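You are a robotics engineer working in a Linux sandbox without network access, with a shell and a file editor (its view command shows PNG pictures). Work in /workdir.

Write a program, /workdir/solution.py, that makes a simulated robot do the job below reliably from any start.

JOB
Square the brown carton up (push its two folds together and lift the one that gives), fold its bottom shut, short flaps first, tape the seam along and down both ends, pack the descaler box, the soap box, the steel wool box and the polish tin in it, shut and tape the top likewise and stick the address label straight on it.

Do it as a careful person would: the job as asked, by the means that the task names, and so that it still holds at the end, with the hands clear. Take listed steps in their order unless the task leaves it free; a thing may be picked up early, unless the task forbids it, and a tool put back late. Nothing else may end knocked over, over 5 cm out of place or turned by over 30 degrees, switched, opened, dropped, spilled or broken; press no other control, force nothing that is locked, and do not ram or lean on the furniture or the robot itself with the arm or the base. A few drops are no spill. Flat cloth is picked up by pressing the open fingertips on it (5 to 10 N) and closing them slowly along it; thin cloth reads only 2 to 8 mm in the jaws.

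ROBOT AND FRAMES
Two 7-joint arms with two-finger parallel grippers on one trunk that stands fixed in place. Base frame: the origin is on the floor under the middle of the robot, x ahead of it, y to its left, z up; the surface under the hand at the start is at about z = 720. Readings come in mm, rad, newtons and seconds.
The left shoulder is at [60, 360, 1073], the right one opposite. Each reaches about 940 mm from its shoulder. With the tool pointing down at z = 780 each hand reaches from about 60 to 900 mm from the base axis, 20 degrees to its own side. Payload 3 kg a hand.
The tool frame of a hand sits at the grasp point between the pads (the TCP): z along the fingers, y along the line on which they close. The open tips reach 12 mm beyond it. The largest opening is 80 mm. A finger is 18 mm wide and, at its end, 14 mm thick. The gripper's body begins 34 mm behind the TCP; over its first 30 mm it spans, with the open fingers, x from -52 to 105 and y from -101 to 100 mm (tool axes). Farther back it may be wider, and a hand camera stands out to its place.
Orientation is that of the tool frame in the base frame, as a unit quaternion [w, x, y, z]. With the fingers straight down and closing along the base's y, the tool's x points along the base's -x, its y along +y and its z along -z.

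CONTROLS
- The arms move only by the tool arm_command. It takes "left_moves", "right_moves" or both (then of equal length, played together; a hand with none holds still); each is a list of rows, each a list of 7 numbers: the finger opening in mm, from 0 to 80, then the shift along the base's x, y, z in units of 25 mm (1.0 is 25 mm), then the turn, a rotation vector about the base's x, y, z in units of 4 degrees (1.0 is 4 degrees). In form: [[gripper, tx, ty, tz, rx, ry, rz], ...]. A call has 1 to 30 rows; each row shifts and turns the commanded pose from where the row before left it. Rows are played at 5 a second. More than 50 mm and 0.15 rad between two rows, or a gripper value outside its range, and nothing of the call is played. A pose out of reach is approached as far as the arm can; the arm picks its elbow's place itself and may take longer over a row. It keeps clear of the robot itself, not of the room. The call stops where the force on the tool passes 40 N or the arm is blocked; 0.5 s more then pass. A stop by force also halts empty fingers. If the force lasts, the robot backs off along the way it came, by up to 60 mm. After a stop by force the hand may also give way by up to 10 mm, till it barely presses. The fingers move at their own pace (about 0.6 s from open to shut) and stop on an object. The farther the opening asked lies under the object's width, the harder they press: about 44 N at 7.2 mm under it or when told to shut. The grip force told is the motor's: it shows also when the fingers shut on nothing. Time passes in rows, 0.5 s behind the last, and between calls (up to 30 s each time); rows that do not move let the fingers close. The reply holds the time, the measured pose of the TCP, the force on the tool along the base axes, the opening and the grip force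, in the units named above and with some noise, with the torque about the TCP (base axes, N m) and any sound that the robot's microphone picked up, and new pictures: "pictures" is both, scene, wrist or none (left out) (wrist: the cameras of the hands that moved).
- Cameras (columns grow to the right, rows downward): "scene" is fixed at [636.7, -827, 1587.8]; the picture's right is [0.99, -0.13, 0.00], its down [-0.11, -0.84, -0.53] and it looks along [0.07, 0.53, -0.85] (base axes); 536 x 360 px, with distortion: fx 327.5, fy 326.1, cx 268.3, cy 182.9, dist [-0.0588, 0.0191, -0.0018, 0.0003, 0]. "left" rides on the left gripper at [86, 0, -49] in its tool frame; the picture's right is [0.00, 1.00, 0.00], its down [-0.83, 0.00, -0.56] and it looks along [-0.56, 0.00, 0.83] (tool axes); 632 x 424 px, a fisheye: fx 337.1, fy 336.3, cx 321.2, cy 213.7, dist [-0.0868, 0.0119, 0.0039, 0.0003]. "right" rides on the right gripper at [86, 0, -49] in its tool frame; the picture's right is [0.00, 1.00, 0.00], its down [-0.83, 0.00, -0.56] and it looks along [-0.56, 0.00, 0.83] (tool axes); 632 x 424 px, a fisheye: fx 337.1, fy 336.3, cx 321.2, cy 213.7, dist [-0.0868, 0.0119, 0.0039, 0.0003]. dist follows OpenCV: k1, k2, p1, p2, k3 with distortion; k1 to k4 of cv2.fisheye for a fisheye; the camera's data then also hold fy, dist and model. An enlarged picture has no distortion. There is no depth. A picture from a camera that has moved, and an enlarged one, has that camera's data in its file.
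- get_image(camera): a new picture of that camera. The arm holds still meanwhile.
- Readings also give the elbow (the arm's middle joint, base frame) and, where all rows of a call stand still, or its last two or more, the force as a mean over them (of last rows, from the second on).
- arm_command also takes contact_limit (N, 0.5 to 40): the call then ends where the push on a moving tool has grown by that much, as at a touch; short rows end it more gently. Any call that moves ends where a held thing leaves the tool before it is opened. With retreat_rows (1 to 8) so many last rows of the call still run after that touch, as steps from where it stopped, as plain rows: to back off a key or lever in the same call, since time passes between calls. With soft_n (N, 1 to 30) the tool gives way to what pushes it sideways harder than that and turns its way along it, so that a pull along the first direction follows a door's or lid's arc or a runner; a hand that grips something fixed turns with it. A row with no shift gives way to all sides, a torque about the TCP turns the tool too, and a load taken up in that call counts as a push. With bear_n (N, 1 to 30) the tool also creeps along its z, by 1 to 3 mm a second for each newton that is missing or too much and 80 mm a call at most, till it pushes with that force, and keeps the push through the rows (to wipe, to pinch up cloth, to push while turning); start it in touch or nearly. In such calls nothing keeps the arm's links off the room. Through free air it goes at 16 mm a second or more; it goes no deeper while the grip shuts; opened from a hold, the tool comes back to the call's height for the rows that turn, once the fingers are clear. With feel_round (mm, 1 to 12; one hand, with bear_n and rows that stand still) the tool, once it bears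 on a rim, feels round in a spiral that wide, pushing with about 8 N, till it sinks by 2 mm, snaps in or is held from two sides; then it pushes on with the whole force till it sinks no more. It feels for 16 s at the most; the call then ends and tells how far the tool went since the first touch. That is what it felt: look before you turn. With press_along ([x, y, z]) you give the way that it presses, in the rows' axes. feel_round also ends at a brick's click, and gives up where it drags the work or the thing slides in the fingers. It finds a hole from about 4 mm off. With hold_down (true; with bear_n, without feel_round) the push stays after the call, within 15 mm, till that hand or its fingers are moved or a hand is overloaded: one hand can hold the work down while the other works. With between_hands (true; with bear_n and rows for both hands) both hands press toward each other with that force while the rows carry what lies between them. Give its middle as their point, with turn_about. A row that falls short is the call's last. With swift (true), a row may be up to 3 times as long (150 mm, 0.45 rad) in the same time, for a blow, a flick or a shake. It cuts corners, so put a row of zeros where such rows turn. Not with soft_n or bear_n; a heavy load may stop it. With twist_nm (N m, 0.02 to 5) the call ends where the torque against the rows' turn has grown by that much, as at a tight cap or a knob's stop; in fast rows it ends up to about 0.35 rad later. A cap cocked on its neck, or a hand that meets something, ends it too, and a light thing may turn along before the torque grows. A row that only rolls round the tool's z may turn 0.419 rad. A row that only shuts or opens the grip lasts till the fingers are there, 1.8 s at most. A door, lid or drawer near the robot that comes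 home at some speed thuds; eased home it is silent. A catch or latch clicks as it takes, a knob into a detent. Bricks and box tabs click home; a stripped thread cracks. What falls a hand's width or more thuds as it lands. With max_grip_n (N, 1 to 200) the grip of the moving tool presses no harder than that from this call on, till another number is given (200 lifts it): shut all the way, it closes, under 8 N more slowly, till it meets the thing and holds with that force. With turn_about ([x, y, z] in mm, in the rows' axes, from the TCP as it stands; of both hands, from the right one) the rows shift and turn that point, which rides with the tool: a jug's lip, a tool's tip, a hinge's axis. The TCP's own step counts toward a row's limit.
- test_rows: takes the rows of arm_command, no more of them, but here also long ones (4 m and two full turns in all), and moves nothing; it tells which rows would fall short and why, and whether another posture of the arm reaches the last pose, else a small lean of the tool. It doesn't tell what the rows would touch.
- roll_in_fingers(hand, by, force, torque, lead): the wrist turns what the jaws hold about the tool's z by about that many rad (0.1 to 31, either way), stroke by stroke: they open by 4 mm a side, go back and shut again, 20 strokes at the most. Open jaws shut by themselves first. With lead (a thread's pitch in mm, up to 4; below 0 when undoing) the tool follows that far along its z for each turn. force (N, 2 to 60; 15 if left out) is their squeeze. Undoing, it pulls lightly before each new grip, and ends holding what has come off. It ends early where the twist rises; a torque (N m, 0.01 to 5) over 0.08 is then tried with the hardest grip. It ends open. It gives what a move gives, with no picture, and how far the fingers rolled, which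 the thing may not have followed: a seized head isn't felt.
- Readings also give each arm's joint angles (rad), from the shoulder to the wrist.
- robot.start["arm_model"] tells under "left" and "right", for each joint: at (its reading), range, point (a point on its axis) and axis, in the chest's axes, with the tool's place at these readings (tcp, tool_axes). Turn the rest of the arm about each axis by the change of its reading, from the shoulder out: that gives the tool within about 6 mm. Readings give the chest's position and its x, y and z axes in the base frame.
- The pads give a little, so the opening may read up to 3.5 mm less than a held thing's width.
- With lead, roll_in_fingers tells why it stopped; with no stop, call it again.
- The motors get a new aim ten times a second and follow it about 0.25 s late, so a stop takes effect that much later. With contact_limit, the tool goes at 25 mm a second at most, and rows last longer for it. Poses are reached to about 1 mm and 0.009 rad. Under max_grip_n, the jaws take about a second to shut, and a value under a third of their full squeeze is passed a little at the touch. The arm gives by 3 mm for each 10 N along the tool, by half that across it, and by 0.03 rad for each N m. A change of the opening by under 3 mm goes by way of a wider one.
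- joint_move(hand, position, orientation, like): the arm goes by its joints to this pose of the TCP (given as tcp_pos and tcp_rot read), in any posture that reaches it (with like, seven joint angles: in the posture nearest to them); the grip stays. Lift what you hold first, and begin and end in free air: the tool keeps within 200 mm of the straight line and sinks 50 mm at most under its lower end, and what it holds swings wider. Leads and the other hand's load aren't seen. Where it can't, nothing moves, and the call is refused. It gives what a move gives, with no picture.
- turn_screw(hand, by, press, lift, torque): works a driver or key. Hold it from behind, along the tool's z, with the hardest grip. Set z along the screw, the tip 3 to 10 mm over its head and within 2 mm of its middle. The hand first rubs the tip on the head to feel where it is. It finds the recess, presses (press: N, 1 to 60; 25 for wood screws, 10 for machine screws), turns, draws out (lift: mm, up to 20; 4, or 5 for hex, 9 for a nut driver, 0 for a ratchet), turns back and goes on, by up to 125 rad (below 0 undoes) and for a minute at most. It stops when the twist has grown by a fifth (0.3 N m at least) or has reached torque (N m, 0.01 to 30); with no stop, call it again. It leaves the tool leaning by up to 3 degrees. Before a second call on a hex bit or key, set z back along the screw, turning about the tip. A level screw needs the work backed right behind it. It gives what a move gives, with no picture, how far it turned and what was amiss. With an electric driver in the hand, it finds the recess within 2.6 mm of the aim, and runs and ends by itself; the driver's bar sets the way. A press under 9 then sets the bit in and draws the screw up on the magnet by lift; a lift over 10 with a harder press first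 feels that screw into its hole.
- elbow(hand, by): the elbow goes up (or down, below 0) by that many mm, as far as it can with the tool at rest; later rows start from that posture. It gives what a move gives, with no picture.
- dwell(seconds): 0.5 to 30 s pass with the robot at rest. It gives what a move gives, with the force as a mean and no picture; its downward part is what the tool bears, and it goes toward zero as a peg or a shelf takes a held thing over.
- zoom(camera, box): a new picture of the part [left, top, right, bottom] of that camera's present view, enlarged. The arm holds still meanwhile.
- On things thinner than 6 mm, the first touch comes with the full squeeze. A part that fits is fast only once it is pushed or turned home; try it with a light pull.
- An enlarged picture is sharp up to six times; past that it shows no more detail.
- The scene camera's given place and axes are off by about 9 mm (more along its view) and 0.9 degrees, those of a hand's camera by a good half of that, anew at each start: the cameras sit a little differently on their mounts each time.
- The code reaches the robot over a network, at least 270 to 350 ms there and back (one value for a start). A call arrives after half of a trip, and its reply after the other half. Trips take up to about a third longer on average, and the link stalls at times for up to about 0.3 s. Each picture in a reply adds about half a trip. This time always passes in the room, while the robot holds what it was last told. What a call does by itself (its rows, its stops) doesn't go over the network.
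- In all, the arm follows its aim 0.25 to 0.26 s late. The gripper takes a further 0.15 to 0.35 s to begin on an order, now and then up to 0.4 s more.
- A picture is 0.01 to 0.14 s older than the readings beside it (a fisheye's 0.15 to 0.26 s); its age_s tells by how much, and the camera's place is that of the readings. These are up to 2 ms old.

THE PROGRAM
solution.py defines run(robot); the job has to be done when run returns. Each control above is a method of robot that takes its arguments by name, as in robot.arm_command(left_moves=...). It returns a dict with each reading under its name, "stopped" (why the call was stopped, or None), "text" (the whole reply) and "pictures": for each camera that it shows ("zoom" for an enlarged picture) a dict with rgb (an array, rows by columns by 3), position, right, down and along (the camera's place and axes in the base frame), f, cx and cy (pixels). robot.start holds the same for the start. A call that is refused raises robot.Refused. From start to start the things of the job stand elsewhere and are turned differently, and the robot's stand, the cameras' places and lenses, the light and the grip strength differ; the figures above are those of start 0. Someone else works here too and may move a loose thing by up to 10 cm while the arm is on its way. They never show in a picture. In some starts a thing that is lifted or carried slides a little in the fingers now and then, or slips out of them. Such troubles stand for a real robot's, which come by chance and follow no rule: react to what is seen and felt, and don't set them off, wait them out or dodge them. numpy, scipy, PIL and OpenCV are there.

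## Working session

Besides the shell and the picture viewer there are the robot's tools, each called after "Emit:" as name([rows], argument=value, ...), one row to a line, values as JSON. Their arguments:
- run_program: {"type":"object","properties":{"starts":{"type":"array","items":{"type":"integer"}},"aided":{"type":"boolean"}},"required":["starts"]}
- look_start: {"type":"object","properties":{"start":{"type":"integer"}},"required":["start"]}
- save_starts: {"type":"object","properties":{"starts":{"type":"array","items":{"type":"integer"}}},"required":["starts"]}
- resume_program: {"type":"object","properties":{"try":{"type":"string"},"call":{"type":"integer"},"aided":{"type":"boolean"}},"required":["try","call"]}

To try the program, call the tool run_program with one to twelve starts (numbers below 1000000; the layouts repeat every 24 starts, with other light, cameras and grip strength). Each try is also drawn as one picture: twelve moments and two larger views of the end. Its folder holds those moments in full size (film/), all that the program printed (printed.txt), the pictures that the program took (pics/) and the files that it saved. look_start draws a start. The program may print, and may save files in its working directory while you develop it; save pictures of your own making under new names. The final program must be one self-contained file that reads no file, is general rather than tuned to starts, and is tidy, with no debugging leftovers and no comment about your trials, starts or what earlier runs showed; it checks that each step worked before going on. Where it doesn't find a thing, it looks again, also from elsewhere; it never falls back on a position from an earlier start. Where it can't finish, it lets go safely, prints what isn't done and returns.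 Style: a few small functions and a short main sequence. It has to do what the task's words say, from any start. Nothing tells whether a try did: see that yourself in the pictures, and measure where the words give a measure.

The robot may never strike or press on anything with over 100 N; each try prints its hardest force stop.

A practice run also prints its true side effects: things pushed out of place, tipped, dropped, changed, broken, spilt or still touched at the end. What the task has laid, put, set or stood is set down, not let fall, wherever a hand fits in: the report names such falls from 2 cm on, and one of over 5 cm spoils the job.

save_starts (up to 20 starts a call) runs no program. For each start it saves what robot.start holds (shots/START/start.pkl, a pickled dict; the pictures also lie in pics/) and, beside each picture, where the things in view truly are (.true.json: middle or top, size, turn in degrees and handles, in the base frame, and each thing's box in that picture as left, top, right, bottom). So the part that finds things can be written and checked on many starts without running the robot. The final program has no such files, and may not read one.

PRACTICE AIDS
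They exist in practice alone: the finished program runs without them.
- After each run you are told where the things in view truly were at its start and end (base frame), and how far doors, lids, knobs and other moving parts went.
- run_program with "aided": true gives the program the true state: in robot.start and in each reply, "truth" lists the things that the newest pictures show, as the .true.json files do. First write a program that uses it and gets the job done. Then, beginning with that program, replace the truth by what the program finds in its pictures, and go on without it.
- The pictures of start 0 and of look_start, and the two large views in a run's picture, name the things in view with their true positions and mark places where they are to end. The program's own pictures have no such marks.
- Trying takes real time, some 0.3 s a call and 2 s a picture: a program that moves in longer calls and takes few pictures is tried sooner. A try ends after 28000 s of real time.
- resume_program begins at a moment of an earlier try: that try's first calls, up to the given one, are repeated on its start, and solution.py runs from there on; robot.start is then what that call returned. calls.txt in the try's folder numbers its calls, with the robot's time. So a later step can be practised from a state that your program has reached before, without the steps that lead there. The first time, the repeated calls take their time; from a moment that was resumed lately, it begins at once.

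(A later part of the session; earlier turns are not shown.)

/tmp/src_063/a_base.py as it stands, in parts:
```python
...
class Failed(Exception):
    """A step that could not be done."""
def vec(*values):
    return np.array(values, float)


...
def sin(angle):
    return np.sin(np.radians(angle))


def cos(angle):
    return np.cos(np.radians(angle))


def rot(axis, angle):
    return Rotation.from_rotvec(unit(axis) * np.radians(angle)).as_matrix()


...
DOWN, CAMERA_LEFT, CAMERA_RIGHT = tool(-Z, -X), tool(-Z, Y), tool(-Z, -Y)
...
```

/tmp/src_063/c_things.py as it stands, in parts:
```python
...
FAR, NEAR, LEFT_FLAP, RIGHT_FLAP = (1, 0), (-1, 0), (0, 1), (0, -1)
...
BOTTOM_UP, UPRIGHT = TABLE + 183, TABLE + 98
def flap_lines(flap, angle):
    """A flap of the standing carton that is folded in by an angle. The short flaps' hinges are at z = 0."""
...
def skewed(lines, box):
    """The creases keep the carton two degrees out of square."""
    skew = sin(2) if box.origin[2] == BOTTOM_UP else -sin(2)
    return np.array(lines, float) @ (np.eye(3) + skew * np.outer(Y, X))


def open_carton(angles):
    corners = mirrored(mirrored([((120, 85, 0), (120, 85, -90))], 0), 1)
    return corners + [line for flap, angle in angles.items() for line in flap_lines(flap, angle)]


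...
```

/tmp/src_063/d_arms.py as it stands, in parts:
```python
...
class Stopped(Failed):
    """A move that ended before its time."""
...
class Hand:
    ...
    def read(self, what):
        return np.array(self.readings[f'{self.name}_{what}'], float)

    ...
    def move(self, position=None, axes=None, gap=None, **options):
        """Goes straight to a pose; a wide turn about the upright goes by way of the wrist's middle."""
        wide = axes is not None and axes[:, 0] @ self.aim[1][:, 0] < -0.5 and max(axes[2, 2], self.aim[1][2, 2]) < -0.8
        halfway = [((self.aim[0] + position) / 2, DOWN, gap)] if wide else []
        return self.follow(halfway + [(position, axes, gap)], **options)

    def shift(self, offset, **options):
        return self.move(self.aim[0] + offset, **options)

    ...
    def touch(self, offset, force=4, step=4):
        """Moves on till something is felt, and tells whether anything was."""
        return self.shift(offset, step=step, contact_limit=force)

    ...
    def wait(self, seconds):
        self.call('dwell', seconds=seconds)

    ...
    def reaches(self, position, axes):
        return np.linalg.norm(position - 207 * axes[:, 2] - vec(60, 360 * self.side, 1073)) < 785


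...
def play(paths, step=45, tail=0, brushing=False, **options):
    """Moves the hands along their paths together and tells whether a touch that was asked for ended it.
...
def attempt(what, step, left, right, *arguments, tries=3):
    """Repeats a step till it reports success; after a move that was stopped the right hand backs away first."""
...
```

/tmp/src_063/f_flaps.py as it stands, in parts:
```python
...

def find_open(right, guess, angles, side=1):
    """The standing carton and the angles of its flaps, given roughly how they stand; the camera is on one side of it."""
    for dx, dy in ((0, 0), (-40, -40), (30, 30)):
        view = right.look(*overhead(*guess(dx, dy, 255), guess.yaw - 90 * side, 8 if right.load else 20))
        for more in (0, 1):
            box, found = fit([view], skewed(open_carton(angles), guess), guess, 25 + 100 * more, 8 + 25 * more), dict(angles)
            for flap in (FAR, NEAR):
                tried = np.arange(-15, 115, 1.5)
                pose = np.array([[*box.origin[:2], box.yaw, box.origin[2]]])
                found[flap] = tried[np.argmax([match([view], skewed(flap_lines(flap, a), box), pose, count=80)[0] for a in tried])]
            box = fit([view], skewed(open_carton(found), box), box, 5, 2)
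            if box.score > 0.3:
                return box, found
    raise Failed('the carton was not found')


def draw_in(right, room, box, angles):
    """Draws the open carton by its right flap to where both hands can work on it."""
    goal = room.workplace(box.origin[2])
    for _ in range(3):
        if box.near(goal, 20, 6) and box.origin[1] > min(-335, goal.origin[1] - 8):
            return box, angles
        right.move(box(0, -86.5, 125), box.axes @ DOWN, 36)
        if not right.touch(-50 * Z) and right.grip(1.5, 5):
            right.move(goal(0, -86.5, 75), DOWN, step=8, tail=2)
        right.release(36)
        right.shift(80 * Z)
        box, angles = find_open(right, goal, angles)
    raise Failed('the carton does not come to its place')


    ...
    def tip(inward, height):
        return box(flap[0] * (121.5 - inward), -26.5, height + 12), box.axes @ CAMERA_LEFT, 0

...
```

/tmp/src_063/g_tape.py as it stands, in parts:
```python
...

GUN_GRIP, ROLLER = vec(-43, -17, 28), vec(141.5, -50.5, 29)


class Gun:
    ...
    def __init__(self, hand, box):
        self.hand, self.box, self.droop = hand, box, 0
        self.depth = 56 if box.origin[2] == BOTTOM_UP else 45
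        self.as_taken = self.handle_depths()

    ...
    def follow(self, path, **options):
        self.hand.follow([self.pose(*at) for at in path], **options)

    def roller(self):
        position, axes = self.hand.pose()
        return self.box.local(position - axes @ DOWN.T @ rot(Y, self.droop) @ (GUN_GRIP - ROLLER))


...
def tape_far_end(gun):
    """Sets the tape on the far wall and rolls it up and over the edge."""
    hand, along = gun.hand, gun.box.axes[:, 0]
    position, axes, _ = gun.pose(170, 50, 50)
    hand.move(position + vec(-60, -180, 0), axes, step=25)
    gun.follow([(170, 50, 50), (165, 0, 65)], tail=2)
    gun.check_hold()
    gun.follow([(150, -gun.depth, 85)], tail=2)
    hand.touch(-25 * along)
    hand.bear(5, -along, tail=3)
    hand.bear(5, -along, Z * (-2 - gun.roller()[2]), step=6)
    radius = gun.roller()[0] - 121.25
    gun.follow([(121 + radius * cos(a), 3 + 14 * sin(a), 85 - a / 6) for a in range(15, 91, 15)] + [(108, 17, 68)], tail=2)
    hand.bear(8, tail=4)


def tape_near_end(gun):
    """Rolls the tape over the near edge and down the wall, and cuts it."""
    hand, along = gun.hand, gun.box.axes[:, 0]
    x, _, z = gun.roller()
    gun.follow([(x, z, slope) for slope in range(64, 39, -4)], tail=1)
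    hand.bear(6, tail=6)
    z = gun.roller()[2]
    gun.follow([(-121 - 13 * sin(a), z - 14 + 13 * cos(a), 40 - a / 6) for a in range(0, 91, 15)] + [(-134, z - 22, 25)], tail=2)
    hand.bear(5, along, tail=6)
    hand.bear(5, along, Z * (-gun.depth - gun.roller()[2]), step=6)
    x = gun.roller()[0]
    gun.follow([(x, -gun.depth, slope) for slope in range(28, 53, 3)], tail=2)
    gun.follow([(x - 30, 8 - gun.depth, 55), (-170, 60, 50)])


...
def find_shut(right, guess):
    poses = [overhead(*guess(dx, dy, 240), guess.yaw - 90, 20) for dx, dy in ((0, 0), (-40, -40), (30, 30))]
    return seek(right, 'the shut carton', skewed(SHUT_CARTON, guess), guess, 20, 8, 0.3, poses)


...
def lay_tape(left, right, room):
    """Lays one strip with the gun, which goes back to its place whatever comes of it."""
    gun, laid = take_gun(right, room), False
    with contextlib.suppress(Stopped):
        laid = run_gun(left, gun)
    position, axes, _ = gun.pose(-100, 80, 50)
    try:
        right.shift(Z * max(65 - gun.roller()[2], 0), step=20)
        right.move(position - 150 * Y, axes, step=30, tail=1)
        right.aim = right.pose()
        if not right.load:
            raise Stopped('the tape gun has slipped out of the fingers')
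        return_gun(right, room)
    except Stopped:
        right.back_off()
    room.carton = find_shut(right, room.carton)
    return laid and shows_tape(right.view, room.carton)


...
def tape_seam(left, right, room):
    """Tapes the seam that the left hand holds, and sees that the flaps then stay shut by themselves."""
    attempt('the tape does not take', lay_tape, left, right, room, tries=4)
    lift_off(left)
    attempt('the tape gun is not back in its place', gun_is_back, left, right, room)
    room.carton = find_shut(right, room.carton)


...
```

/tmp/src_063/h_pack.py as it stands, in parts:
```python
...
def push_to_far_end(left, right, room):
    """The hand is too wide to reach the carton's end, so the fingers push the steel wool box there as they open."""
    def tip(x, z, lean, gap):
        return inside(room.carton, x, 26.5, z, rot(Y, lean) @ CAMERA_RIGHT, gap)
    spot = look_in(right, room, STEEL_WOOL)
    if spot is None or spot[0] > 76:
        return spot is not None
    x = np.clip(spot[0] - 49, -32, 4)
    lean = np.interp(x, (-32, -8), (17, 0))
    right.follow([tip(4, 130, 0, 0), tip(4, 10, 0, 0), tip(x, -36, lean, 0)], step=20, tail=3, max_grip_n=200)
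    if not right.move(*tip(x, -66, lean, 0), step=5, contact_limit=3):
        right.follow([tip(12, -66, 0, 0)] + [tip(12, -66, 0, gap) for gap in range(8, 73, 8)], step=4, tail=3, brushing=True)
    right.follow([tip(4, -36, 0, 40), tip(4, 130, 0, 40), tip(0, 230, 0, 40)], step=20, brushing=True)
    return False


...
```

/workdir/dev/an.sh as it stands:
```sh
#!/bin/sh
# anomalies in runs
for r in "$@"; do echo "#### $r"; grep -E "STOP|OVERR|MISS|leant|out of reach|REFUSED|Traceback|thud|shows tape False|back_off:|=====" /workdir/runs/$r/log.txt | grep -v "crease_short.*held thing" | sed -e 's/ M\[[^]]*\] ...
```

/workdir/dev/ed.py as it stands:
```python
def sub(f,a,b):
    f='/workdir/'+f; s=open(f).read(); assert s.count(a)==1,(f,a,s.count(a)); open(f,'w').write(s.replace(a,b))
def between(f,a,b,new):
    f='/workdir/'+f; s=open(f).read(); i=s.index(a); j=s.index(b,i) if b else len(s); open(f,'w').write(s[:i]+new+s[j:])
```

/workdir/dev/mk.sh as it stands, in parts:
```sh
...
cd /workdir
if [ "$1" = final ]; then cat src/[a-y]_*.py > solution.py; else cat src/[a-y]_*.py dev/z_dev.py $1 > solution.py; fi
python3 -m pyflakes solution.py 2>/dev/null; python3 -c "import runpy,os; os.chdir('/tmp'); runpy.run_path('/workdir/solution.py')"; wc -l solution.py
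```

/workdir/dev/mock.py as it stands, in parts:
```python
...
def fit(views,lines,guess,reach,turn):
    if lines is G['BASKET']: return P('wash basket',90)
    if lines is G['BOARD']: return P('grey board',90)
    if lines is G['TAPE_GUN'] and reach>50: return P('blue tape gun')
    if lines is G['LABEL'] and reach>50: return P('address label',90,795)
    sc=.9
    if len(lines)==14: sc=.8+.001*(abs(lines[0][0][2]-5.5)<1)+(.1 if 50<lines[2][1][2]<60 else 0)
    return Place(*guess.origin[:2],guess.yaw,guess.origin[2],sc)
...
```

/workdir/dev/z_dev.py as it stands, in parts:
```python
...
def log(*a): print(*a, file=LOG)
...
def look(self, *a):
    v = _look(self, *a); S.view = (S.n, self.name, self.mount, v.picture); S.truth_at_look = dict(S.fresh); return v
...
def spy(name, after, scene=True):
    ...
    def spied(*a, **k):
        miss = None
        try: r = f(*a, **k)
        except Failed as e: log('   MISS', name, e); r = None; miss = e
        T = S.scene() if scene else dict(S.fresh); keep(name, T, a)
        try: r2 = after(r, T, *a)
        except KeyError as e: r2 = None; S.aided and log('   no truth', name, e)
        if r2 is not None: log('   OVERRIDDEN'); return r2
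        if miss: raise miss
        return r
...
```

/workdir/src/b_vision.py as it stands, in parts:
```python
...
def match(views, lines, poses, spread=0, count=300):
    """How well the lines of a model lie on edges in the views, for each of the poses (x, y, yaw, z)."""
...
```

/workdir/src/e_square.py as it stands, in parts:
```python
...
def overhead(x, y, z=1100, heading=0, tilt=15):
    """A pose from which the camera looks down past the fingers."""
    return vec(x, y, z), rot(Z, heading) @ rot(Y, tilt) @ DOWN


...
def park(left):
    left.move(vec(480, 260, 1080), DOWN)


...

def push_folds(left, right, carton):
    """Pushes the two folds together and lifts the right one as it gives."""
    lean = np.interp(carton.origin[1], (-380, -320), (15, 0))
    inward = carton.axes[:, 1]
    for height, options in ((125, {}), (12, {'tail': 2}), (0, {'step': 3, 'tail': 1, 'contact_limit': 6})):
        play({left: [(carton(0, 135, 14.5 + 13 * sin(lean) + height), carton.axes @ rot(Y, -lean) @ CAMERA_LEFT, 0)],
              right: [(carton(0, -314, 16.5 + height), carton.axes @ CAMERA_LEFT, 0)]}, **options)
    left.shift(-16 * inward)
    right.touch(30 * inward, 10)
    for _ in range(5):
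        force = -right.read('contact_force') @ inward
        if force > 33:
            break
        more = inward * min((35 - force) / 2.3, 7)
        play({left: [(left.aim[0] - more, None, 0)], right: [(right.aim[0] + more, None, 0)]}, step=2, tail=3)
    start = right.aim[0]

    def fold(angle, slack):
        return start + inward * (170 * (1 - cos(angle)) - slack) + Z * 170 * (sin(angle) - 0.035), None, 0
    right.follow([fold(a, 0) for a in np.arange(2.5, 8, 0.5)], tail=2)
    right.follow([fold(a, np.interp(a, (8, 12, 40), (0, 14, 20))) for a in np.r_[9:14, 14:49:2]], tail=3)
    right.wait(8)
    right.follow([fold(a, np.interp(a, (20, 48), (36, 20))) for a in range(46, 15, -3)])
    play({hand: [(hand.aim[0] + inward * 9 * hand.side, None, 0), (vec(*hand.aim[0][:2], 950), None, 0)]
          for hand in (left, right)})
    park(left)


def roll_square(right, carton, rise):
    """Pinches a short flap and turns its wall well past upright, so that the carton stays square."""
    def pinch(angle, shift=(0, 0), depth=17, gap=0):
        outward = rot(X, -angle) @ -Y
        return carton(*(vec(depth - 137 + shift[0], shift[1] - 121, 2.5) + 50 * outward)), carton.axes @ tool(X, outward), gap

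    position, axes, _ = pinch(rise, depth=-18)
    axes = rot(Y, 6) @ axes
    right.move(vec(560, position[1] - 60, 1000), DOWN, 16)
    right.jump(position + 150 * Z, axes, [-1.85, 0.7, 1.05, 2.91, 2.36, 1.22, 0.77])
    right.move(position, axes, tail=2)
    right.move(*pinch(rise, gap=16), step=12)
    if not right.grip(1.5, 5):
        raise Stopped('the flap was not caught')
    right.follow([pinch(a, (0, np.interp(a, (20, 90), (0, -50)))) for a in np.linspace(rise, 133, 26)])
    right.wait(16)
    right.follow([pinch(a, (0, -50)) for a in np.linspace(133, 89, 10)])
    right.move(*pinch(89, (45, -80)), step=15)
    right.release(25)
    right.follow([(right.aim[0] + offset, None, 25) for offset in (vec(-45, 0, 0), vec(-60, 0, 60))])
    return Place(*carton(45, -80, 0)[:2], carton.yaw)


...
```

```bash
cd /workdir && for r in 063_start12 063_start16 063_start8 062_start3; do echo "## $r"; grep -E "tape_near_end|lay_tape:|=====.*tape|shows tape" runs/$r/log.txt | sed -e 's/ M\[[^]]*\]//g' -e 's/ q\[[^]]*\]//g' -e 's/  */ /g' -e "s/'//g" -e 's/run_gun\/tape_near_end//' -e 's/TXT \[heard: //' -e 's/ g[0-9.]* / /' | cut -c1-150; done
```

```text
## 063_start12
===== 2 tape the bottom after call 123
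146 376s :955 r[409,-320,1064] F[1,-1,-1] 
147 378s :956 B r[409,-320,1063] F[2,0,0] 
148 381s :958 r[349,-323,1004] F[0,0,-4] 
149 384s :959 B r[351,-322,1004] F[-4,1,-4] rip]
150 386s :960 B r[352,-322,959] F[-3,0,-3] rip]
151 389s :962 r[415,-320,1014] F[-6,0,-2] snap]
152 391s :963 r[374,-322,1126] F[0,0,-5] 
153 392s tape_seam/lay_tape:1002 r[374,-322,1130] F[0,0,-3] 
154 394s tape_seam/lay_tape:1003 r[444,-468,1144] F[0,0,-4] 
 shows tape True
===== 6 tape the top after call 337
360 882s :955 r[400,-302,979] F[0,0,1] 
361 884s :956 B r[400,-302,979] F[-2,-1,1] 
362 887s :958 r[342,-299,923] F[1,0,6] rip]
363 889s :959 B r[347,-299,924] F[0,0,7] 
364 891s :960 B r[353,-299,878] F[-2,0,10] rip, rip]
365 894s :962 r[427,-304,942] F[-1,0,18] rip]
366 896s :963 r[368,-302,1037] F[1,1,-5] rip]
367 897s tape_seam/lay_tape:1002 r[369,-301,1054] F[1,0,-4] 
368 899s tape_seam/lay_tape:1003 r[438,-455,1057] F[-1,0,-4] snap]
413 995s :955 r[390,-313,978] F[0,0,4] 
414 997s :956 B r[390,-313,978] F[0,-1,4] 
415 1000s :958 r[329,-311,919] F[0,0,-5] 
416 1002s :959 B r[334,-310,920] F[-4,0,-4] rip]
417 1004s :960 B r[334,-310,888] F[-4,1,-4] rip]
418 1007s :962 r[395,-312,939] F[-9,0,-3] snap, rip, snap, rip, snap, rip, snap, rip]
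419 1009s :963 r[356,-312,1040] F[0,0,-4] 
420 1010s tape_seam/lay_tape:1002 r[355,-312,1045] F[0,1,-4] 
421 1012s tape_seam/lay_tape:1003 r[426,-464,1060] F[1,0,-4] 
 shows tape True
## 063_start16
===== 2 tape the bottom after call 125
148 380s :955 r[407,-319,1063] F[0,0,2] 
149 383s :956 B r[407,-319,1063] F[-1,1,1] 
150 386s :958 r[347,-320,1004] F[1,0,-4] 
151 388s :959 B r[349,-320,1004] F[-4,1,-4] rip]
152 390s :960 B r[350,-320,960] F[-5,0,-4] rip]
153 393s :962 r[413,-318,1015] F[-7,0,0] snap]
154 395s :963 r[373,-320,1124] F[1,-1,-4] 
155 396s tape_seam/lay_tape:1002 r[373,-321,1129] F[1,0,-4] 
156 398s tape_seam/lay_tape:1003 r[443,-469,1144] F[0,1,-5] 
 shows tape True
===== 6 tape the top after call 353
376 912s :955 r[397,-295,980] F[1,0,0] 
377 914s :956 B r[397,-295,980] F[0,0,1] 
378 917s :958 r[339,-291,922] F[0,-1,-5] 
379 919s :959 B r[341,-291,922] F[-6,-1,-5] rip]
380 922s :960 B r[341,-291,885] F[-4,1,-4] rip, snap, rip]
381 924s :962 r[405,-296,939] F[-5,0,-2] snap, rip, snap, rip, snap]
382 926s :963 r[364,-294,1041] F[0,0,-4] 
383 927s tape_seam/lay_tape:1002 r[365,-293,1045] F[0,0,-3] 
384 930s tape_seam/lay_tape:1003 r[435,-448,1061] F[0,0,-4] 
 shows tape True
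## 063_start8
===== 2 tape the bottom after call 130
153 395s :955 r[406,-313,1057] F[0,-1,4] 
154 397s :956 B r[406,-313,1058] F[0,0,3] 
155 400s :958 r[346,-315,1000] F[0,0,-3] 
156 402s :959 B r[354,-315,1000] F[1,0,-4] 
157 405s :960 B r[356,-315,958] F[-4,0,-3] rip]
158 408s :962 r[419,-313,1014] F[-5,0,-3] snap]
159 409s :963 r[371,-314,1127] F[-1,0,-5] 
160 410s tape_seam/lay_tape:1002 r[372,-314,1129] F[1,0,-4] 
161 413s tape_seam/lay_tape:1003 r[442,-463,1147] F[0,-1,-4] 
 shows tape True
===== 6 tape the top after call 436
459 1096s :955 r[419,-295,974] F[1,0,3] 
460 1098s :956 B r[419,-295,974] F[0,0,2] 
461 1101s :958 r[359,-288,916] F[0,0,-4] 
462 1103s :959 B r[366,-289,916] F[-4,0,-3] rip]
463 1105s :960 B r[367,-290,886] F[-5,0,-3] rip]
464 1108s :962 r[428,-295,940] F[-6,0,-3] snap]
465 1110s :963 r[383,-291,1042] F[0,0,-4] 
466 1111s tape_seam/lay_tape:1002 r[383,-291,1044] F[0,0,-4] 
467 1113s tape_seam/lay_tape:1003 r[453,-447,1061] F[0,0,-5] 
 shows tape True
## 062_start3
===== 2 tape the bottom after call 131
154 396s :947 r[405,-320,1066] F[0,-1,-2] 
155 399s :948 B r[405,-320,1065] F[0,0,0] 
156 402s :950 r[345,-322,1006] F[-1,0,-5] 
157 404s :951 B r[346,-322,1006] F[-3,0,-4] rip]
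158 406s :952 B r[348,-322,958] F[-4,0,-4] rip]
159 410s :954 r[410,-319,1012] F[-8,-1,0] snap]
160 411s :955 r[370,-320,1126] F[1,0,-4] 
161 412s tape_seam/lay_tape:981 r[371,-321,1129] F[0,0,-4] 
162 415s tape_seam/lay_tape:982 r[440,-469,1146] F[0,0,-4] 
===== 6 tape the top after call 351
369 893s tape_seam/lay_tape:981 r[698,-314,1065] F[0,0,-4] 
370 896s tape_seam/lay_tape:982 r[436,-450,1060] F[0,0,-5] snap]
394 948s tape_seam/lay_tape:981 r[698,-316,1064] F[-1,0,-5] 
395 951s tape_seam/lay_tape:982 r[438,-450,1058] F[0,0,-5] snap]
419 1003s tape_seam/lay_tape:981 r[698,-315,1065] F[0,0,-5] 
420 1006s tape_seam/lay_tape:982 r[436,-450,1059] F[0,-1,-4] snap]
444 1058s tape_seam/lay_tape:981 r[698,-315,1065] F[0,-1,-5] 
445 1060s tape_seam/lay_tape:982 r[437,-450,1059] F[0,0,-4] snap]
```

```bash
cd /workdir && c() { sed -e 's/ M\[[^]]*\]//g' -e 's/ q\[[^]]*\]//g' -e 's/  */ /g' -e "s/'//g" -e 's/run_gun\///' -e 's/TXT \[heard: //' -e 's/ g[0-9.]* / /' | cut -c1-170; }; awk '/===== 6/,/===== 7/' runs/063_start12/log.txt | c | sed -n '1,48p;66,90p'; grep -B12 "===== 6" runs/063_start12/log.txt | c
```

```text
===== 6 tape the top after call 337
338 831s take_gun/find_gun:521 r[620,-630,1074] F[1,0,0] 
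 gun (723.4,-692.6/-9.4 s0.72)
 no truth find_gun blue tape gun
340 835s lay_tape/take_gun:918 r[679,-702,798] F[0,0,1] 
341 838s lay_tape/take_gun:919 r[678,-702,748] F[0,0,0] 
342 841s lay_tape/take_gun:919 r[678,-702,749] F[-2,0,3] 
 gun in hand [29.8 29.1] [-0.2 0.3 28.3]
344 843s lay_tape/take_gun:922 r[679,-702,763] F[0,1,-5] 
345 846s lay_tape/take_gun:923 r[619,-617,941] F[0,0,-3] 
346 850s tape_far_end:939 r[644,-500,1033] F[0,0,-4] 
347 852s tape_far_end:940 r[744,-323,1001] F[0,-1,-4] 
 gun in hand [29.3 29.5] [-0.1 0.4 28.3]
349 855s tape_far_end:942 r[795,-326,961] F[0,0,-5] 
350 857s tape_far_end:943 r[769,-325,961] F[1,1,-4] 
351 859s tape_far_end:944 B r[768,-324,962] F[2,0,-4] 
352 861s tape_far_end:945 B r[766,-324,1003] F[4,0,-5] rip]
353 864s tape_far_end:947 r[698,-320,1019] F[1,0,1] rip]
354 866s tape_far_end:948 B r[697,-320,1019] F[1,0,5] 
355 867s press_at:828 l[598,-311,850] F[0,0,-1] 
356 868s press_at:829 l[603,-240,860] F[-1,-1,0] 
357 871s press_at:830 l[604,-239,839] F[0,0,0] touch 
358 873s press_at:831 B l[604,-240,839] F[-3,2,15] 
359 879s lay_tape/run_gun:975 B r[484,-307,1019] F[1,-1,5] rip, rip, rip, rip]
360 882s tape_near_end:955 r[400,-302,979] F[0,0,1] 
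361 884s tape_near_end:956 B r[400,-302,979] F[-2,-1,1] 
362 887s tape_near_end:958 r[342,-299,923] F[1,0,6] rip]
363 889s tape_near_end:959 B r[347,-299,924] F[0,0,7] 
364 891s tape_near_end:960 B r[353,-299,878] F[-2,0,10] rip, rip]
365 894s tape_near_end:962 r[427,-304,942] F[-1,0,18] rip]
366 896s tape_near_end:963 r[368,-302,1037] F[1,1,-5] rip]
367 897s tape_seam/lay_tape:1002 r[369,-301,1054] F[1,0,-4] 
368 899s tape_seam/lay_tape:1003 r[438,-455,1057] F[-1,0,-4] snap]
369 904s lay_tape/return_gun:928 r[678,-702,899] F[0,0,-4] 
370 905s lay_tape/return_gun:929 r[678,-701,799] F[0,0,-5] 
371 909s lay_tape/return_gun:930 r[678,-701,752] F[-1,0,-3] touch 
372 911s lay_tape/return_gun:931 r[677,-701,752] F[0,0,0] 
373 913s lay_tape/return_gun:932 r[676,-702,952] F[0,-1,-1] 
374 916s lay_tape/find_shut:984 r[628,-317,1058] F[0,0,0] 
 shut (616.7,-319.0/-1.4 s0.60) ([616.0, -233.0, 772.0], -1.0, 90) {frontT: 90, leftT: 93, frontB: 90, rightT: 90, backT: 90, leftB: 90, backB: 90, backwall: 92}
 ERR(-1.0,0.6/-0.4)
 state False ([616.0, -233.0, 772.0], -1.0, 90) {frontT: 90, leftT: 93, frontB: 90, rightT: 90, backT: 90, leftB: 90, backB: 90, backwall: 92} []
378 922s take_gun/find_gun:521 r[620,-633,1080] F[-1,0,0] 
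 gun (726.0,-691.4/-8.8 s0.73)
 no truth find_gun blue tape gun
380 925s lay_tape/take_gun:918 r[682,-701,798] F[-1,0,0] 
381 928s lay_tape/take_gun:919 r[682,-702,749] F[0,-1,1] 
382 931s lay_tape/take_gun:919 r[682,-701,749] F[1,0,1] 
398 959s lay_tape/take_gun:923 r[620,-619,941] F[1,0,-3] 
399 963s tape_far_end:939 r[634,-499,1033] F[-1,0,-3] 
400 965s tape_far_end:940 r[734,-321,1001] F[0,0,-4] 
 gun in hand [30.2 30.6] [-2.1 0.1 27.5]
402 968s tape_far_end:942 r[784,-322,961] F[1,0,-4] 
403 970s tape_far_end:943 r[765,-321,962] F[1,0,-5] touch rip]
404 972s tape_far_end:944 B r[765,-322,962] F[4,0,-3] 
405 974s tape_far_end:945 B r[764,-322,1002] F[5,0,-4] rip]
406 977s tape_far_end:947 r[686,-319,1020] F[0,0,-1] rip]
407 978s tape_far_end:948 B r[686,-318,1020] F[-2,1,9] 
408 980s press_at:828 l[604,-240,851] F[1,-1,0] 
409 982s press_at:829 l[588,-242,860] F[0,1,-1] 
410 984s press_at:830 l[588,-243,839] F[0,0,0] touch 
411 986s press_at:831 B l[588,-243,839] F[-2,2,16] 
412 992s lay_tape/run_gun:975 B r[473,-314,1019] F[2,1,8] rip, rip, rip, rip]
413 995s tape_near_end:955 r[390,-313,978] F[0,0,4] 
414 997s tape_near_end:956 B r[390,-313,978] F[0,-1,4] 
415 1000s tape_near_end:958 r[329,-311,919] F[0,0,-5] 
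416 1002s tape_near_end:959 B r[334,-310,920] F[-4,0,-4] rip]
417 1004s tape_near_end:960 B r[334,-310,888] F[-4,1,-4] rip]
418 1007s tape_near_end:962 r[395,-312,939] F[-9,0,-3] snap, rip, snap, rip, snap, rip, snap, rip]
419 1009s tape_near_end:963 r[356,-312,1040] F[0,0,-4] 
420 1010s tape_seam/lay_tape:1002 r[355,-312,1045] F[0,1,-4] 
421 1012s tape_seam/lay_tape:1003 r[426,-464,1060] F[1,0,-4] 
422 1016s lay_tape/return_gun:928 r[677,-702,898] F[1,0,-3] 
326 801s shut_top:868 r[735,-381,969] F[0,0,0] 
327 804s shut_top/right_beside:816 r[659,-489,1018] F[0,0,0] 
328 808s shut_top/right_beside:817 r[660,-483,895] F[0,0,1] 
329 809s shut_top/fold_long:822 r[661,-448,895] F[0,-1,0] 
330 814s shut_top/fold_long:823 r[666,-356,841] F[0,-4,5] 
331 817s shut_top/take_over:840 B r[667,-356,839] F[-6,-3,14] 
332 818s take_over/press_at:828 l[586,-284,854] F[2,2,2] 
333 819s take_over/press_at:829 l[598,-311,852] F[0,1,1] 
334 821s take_over/press_at:830 l[599,-310,840] F[0,0,2] touch 
335 824s take_over/press_at:831 B l[600,-311,839] F[-3,2,17] 
336 826s shut_top/take_over:842 r[667,-483,943] F[0,0,1] 
 state ([616.0, -232.0, 772.0], -1.0, 90) {frontT: 90, backT: 86, rightT: 90, leftT: 93, backwall: 92, frontB: 90, backB: 90, leftB: 90, rightB: 90} []
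===== 6 tape the top after call 337
```

```bash
cd /workdir && c() { sed -e 's/ M\[[^]]*\]//g' -e 's/ q\[[^]]*\]//g' -e 's/  */ /g' -e "s/'//g" -e 's/TXT \[heard: //' -e 's/ g[0-9.]* / /' | cut -c1-150; }; for r in 063_start12 063_start16 063_start8 062_start3 062_start9; do echo "## $r"; grep -B21 "===== 6" runs/$r/log.txt | c | grep -E "box|shut_top:|fold_long|state|take_over:"; grep -m2 -A1 -E " shut " runs/$r/log.txt | c | cut -c1-70; done
```

```text
## 063_start12
 box ((628.3,-317.0/-3.5 s0.52), [57.0, 96.0]) ([631.0, -230.0, 772.0], -4.0, 90) {rightT: 56, leftT: 94, backwall: 92, frontB: 90, backB: 90, leftB: 
322 789s shut_top:865 r[706,-340,833] F[3,1,6] 
323 791s shut_top/fold_long:822 l[593,-185,900] F[-1,0,-1] 
324 797s shut_top/fold_long:823 l[586,-285,841] F[2,0,4] 
325 799s shut_top:867 B l[586,-285,839] F[-1,1,12] 
326 801s shut_top:868 r[735,-381,969] F[0,0,0] 
329 809s shut_top/fold_long:822 r[661,-448,895] F[0,-1,0] 
330 814s shut_top/fold_long:823 r[666,-356,841] F[0,-4,5] 
331 817s shut_top/take_over:840 B r[667,-356,839] F[-6,-3,14] 
336 826s shut_top/take_over:842 r[667,-483,943] F[0,0,1] 
 state ([616.0, -232.0, 772.0], -1.0, 90) {frontT: 90, backT: 86, rightT: 90, leftT: 93, backwall: 92, frontB: 90, backB: 90, leftB: 90, rightB: 90} [
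===== 1 fold the bottom shut after call 72
73 205s shut_bottom/find_open:721 r[634,-310,1159] F[-1,0,0] 
--
 shut (637.8,-306.2/3.2 s0.65) ([641.0, -393.0, 856.0], 3.0, 90) {back
 ERR(-2.0,0.2/0.2)
## 063_start16
 box ((626.0,-312.3/-4.0 s0.56), [57.0, 91.5]) ([628.0, -226.0, 772.0], -4.0, 90) {rightT: 56, leftT: 92, backwall: 92, frontB: 90, backB: 90, rightB:
338 821s shut_top:865 r[701,-335,832] F[-2,1,5] 
339 822s shut_top/fold_long:822 l[590,-181,900] F[1,0,1] 
340 828s shut_top/fold_long:823 l[584,-280,841] F[0,-1,5] 
341 830s shut_top:867 B l[584,-280,839] F[-1,1,12] 
342 832s shut_top:868 r[731,-377,970] F[0,-1,1] 
345 840s shut_top/fold_long:822 r[655,-447,896] F[-1,0,0] 
346 846s shut_top/fold_long:823 r[662,-352,841] F[-1,-3,4] 
347 848s shut_top/take_over:840 B r[662,-352,839] F[-4,-2,14] 
352 857s shut_top/take_over:842 r[660,-479,943] F[0,-1,1] 
 state ([627.0, -228.0, 772.0], -2.0, 90) {backT: 87, frontT: 90, rightT: 90, leftT: 91, backwall: 92, frontB: 90, backB: 90, rightB: 90, leftB: 90} [
===== 1 fold the bottom shut after call 74
75 211s shut_bottom/find_open:721 r[635,-312,1157] F[0,1,-1] 
--
 shut (636.8,-307.2/3.1 s0.68) ([638.0, -395.0, 856.0], 3.0, 90) {back
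 ERR(0.2,1.3/0.1)
## 063_start8
 box ((648.6,-326.8/-5.0 s0.39), [58.5, 76.5]) ([649.0, -229.0, 772.0], -5.0, 90) {rightT: 54, leftT: 93, backwall: 92, backB: 90, frontB: 90, leftB: 
421 1005s shut_top:865 r[721,-339,833] F[-1,1,6] 
422 1006s shut_top/fold_long:822 l[611,-184,901] F[1,0,0] 
423 1012s shut_top/fold_long:823 l[603,-283,842] F[0,-1,6] 
424 1014s shut_top:867 B l[603,-283,839] F[-4,0,13] 
425 1016s shut_top:868 r[749,-382,971] F[0,1,0] 
428 1024s shut_top/fold_long:822 r[673,-448,896] F[0,-1,0] 
429 1030s shut_top/fold_long:823 r[682,-355,841] F[0,-3,6] 
430 1032s shut_top/take_over:840 B r[682,-355,839] F[-2,-2,14] 
435 1040s shut_top/take_over:842 r[681,-483,944] F[0,0,0] 
 state ([647.0, -231.0, 772.0], -4.0, 90) {backT: 87, frontT: 90, rightT: 90, leftT: 93, backwall: 92, backB: 90, frontB: 90, leftB: 90, rightB: 90} [
===== 1 fold the bottom shut after call 80
81 226s shut_bottom/find_open:721 r[635,-310,1158] F[0,0,1] 
--
 shut (637.9,-316.1/1.7 s0.44) ([635.0, -395.0, 856.0], 2.0, 90) {back
 ERR(2.8,-7.6/-0.3)
## 062_start3
 box ((629.8,-312.0/-3.3 s0.51), [57.0, 94.5]) ([632.0, -226.0, 772.0], -3.0, 90) {rightT: 56, leftT: 93, backwall: 92, backB: 90, frontB: 90, leftB: 
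336 817s shut_top:858 r[707,-332,831] F[-1,1,5] 
337 819s shut_top/fold_long:815 l[593,-180,901] F[0,1,0] 
338 825s shut_top/fold_long:816 l[587,-280,841] F[0,0,4] 
339 827s shut_top:860 B l[587,-280,839] F[-1,0,12] 
340 829s shut_top:861 r[737,-374,968] F[2,1,0] 
343 837s shut_top/fold_long:815 r[662,-441,897] F[0,0,0] 
344 842s shut_top/fold_long:816 r[668,-349,840] F[0,-4,5] 
345 845s shut_top/take_over:833 B r[668,-349,839] F[-2,-2,15] 
350 854s shut_top/take_over:835 r[666,-478,942] F[0,0,0] 
 state ([630.0, -228.0, 772.0], -1.0, 90) {backT: 86, frontT: 90, rightT: 90, leftT: 93, backwall: 92, backB: 90, frontB: 90, leftB: 90, rightB: 90} [
===== 1 fold the bottom shut after call 79
80 225s shut_bottom/find_open:714 r[635,-311,1158] F[0,1,0] 
--
 shut (636.0,-304.6/3.3 s0.58) ([638.0, -392.0, 856.0], 3.0, 90) {fron
 ERR(-0.8,0.8/0.3)
## 062_start9
 box ((632.6,-311.6/-4.1 s0.49), [57.0, 93.0]) ([635.0, -225.0, 772.0], -4.0, 90) {rightT: 56, leftT: 93, backwall: 92, backB: 90, frontB: 90, leftB: 
391 909s shut_top:858 r[708,-333,832] F[-1,1,5] 
392 911s shut_top/fold_long:815 l[595,-180,901] F[0,0,0] 
393 917s shut_top/fold_long:816 l[590,-279,842] F[1,-1,4] 
394 919s shut_top:860 B l[590,-279,839] F[-2,1,12] 
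395 920s shut_top:861 r[739,-374,970] F[1,0,0] 
398 929s shut_top/fold_long:815 r[662,-442,896] F[0,0,0] 
399 934s shut_top/fold_long:816 r[669,-350,841] F[0,-4,6] 
400 936s shut_top/take_over:833 B r[669,-350,839] F[-1,-3,13] 
405 946s shut_top/take_over:835 r[669,-476,943] F[0,0,1] 
 state ([635.0, -227.0, 772.0], -3.0, 90) {backT: 88, frontT: 90, rightT: 90, leftT: 93, backwall: 92, backB: 90, frontB: 90, leftB: 90, rightB: 90} [
===== 1 fold the bottom shut after call 65
66 193s shut_bottom/find_open:714 r[634,-311,1158] F[1,0,0] 
--
 shut (646.2,-308.4/3.8 s0.67) ([649.0, -395.0, 856.0], 4.0, 90) {fron
 ERR(-0.1,0.1/-0.2)
```

```bash
cd /workdir && python3 - <<'E'
exec(open('dev/ed.py').read())
between('src/f_flaps.py','def find_open(','def draw_in','''def flap_angle(view, box, flap, expected):
    """The angle of a short flap. A standing flap shows faintly, so that and the expected angle are favoured."""
    tried, pose = np.arange(-15, 115, 1.5), np.array([[*box.origin[:2], box.yaw, box.origin[2]]])
    scores = np.array([match([view], skewed(flap_lines(flap, a), box), pose, count=80)[0] for a in tried])
    return tried[np.argmax(scores + 0.08 * (tried < 17) + 0.06 * (np.abs(tried - expected) < 17))]


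def find_open(right, guess, angles, side=1):
    """The standing carton and the angles of its flaps, given roughly how they stand; the camera is on one side of it."""
    for dx, dy in ((0, 0), (-40, -40), (30, 30)):
        view = right.look(*overhead(*guess(dx, dy, 255), guess.yaw - 90 * side, 8 if right.load else 20))
        for more in (0, 1):
            box = fit([view], skewed(open_carton(angles), guess), guess, 25 + 100 * more, 8 + 25 * more)
            found = {**angles, **{flap: flap_angle(view, box, flap, angles[flap]) for flap in (FAR, NEAR)}}
            box = fit([view], skewed(open_carton(found), box), box, 5, 2)
            if box.score > 0.3:
                return box, found
    raise Failed('the carton was not found')


''')
sub('src/h_pack.py','''    right.follow([tip(4, 130, 0, 0), tip(4, 10, 0, 0), tip(x, -36, lean, 0)], step=20, tail=3, max_grip_n=200)
''','''    right.move(*tip(4, 160, 0, 0), max_grip_n=200)
    right.follow([tip(4, 10, 0, 0), tip(x, -36, lean, 0)], step=20, tail=3)
''')
between('src/e_square.py','def push_folds(','def roll_square','''def push_folds(left, right, carton):
    """Sets the shut fingers against the two folds and pushes them together."""
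    def at_left(y, height):
        return carton(x, y, 14.5 + 13 * sin(lean) + height), carton.axes @ rot(Y, -lean) @ CAMERA_LEFT, 0

    for lean, x in ((0, 0), (12, 0), (12, -25), (22, -25)):
        if left.reaches(*at_left(105, 0)[:2]):
            break
    for height, options in ((125, {}), (12, {'tail': 2}), (0, {'step': 3, 'tail': 1, 'contact_limit': 6})):
        play({left: [at_left(135, height)], right: [(carton(x, -314, 16.5 + height), carton.axes @ CAMERA_LEFT, 0)]}, **options)
    inward = carton.axes[:, 1]
    left.shift(-16 * inward)
    right.touch(30 * inward, 10)
    for _ in range(7):
        force = max(np.linalg.norm(hand.read('contact_force')) for hand in (left, right))
        if force > 33.5:
            break
        more = inward * min((35.5 - force) / 2.8, 7)
        play({left: [(left.aim[0] - more, None, 0)], right: [(right.aim[0] + more, None, 0)]}, step=2, tail=3)


def lift_fold(right, inward):
    """Lifts the pushed right fold as it gives, and holds it up till the creases have taken some set."""
    def fold(angle, slack):
        return start + inward * (170 * (1 - cos(angle)) - slack) + Z * 170 * (sin(angle) - 0.035), None, 0
    start = right.aim[0]
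    right.follow([fold(a, 0) for a in np.arange(2.5, 8, 0.5)], tail=2)
    right.follow([fold(a, np.interp(a, (8, 12, 40), (0, 14, 20))) for a in np.r_[9:14, 14:49:2]], tail=3)
    right.wait(8)
    right.follow([fold(a, np.interp(a, (20, 48), (36, 20))) for a in range(46, 15, -3)])


def open_flat(left, right, carton):
    inward = carton.axes[:, 1]
    with contextlib.suppress(Stopped):
        push_folds(left, right, carton)
        lift_fold(right, inward)
    play({hand: [(hand.aim[0] + inward * 12 * hand.side, None, 0), (vec(*(hand.aim[0] + inward * 30 * hand.side)[:2], 950), None, 0)]
          for hand in (left, right)}, brushing=True)
    park(left)


''')
sub('src/e_square.py','''        push_folds(left, right, carton)
        carton, rise = find''','''        open_flat(left, right, carton)
        carton, rise = find''')
sub('src/g_tape.py','''        self.depth = 56 if box.origin[2] == BOTTOM_UP else 45
''','')
sub('src/g_tape.py','''ROLLER = vec(-43, -17, 28), vec(141.5, -50.5, 29)
''','''ROLLER = vec(-43, -17, 28), vec(141.5, -50.5, 29)
TAPE_DOWN = 47
''')
s=open('src/g_tape.py').read().replace('gun.depth','TAPE_DOWN'); open('src/g_tape.py','w').write(s)
sub('src/g_tape.py','''    x = gun.roller()[0]
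    gun.follow([(x, -TAPE_DOWN, slope)''','''    if hand.read('contact_force')[2] > 3:
        raise Stopped('the roller hangs on the edge')
    x = gun.roller()[0]
    gun.follow([(x, -TAPE_DOWN, slope)''')
sub('src/g_tape.py','''    attempt('the tape does not take',''','''    room.carton = find_shut(right, room.carton)
    attempt('the tape does not take',''')
s=open('dev/z_dev.py').read()
s=s.replace("if r2 is not None: log('   OVERRIDDEN'); return r2","if r2 is not None: log('   BAD FIND')")
open('dev/z_dev.py','w').write(s)
s=open('dev/an.sh').read().replace('OVERR','BAD FIND'); open('dev/an.sh','w').write(s)
E
sh dev/mk.sh && python3 dev/mock.py 9 2>&1 | tail -5; grep -n "tape_near_end:95[89]\|tape_near_end:960\|tape_near_end:952" runs/06[23]*/log.txt | grep -v ":958\|:959" | sed -e 's/ M\[.*//' | awk '{print $1,$5,$6}' | tr '\n' ';'
```

```text
1545 solution.py
454 945s   r[635,-310,1068] F[1,1,0] M[0.0,0.0,-0.0] g80.0  
456 947s   r[815,-330,928] F[1,1,0] M[0.0,0.0,-0.0] g80.0  
458 953s   r[600,-600,1080] F[1,1,0] M[0.0,0.0,-0.0] g80.0  
END 458 ([755.0, -222.0, 722.0], -84.0, 0) {'backwall': 178}
clock 952.6000000000004
runs/062_start12/log.txt:154:143 r[350,-321,958] F[-4,0,-3];runs/062_start3/log.txt:170:158 r[348,-322,958] F[-4,0,-4];runs/062_start9/log.txt:153:143 r[359,-325,957] F[-4,1,-4];runs/063_start12/log.txt:162:150 r[352,-322,959] F[-3,0,-3];runs/063_start12/log.txt:395:364 r[353,-299,878] F[-2,0,10];runs/063_start12/log.txt:451:417 r[334,-310,888] F[-4,1,-4];runs/063_start16/log.txt:163:152 r[350,-320,960] F[-5,0,-4];runs/063_start16/log.txt:411:380 r[341,-291,885] F[-4,1,-4];runs/063_start8/log.txt:173:157 r[356,-315,958] F[-4,0,-3];runs/063_start8/log.txt:526:463 r[367,-290,886] F[-5,0,-3];
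```

```bash
cd /workdir && df -h . | tail -1; rm -rf /tmp/src_064; cp -r src /tmp/src_064
```

```text
/dev/vda        252G  3.4G   78G   5% /
```

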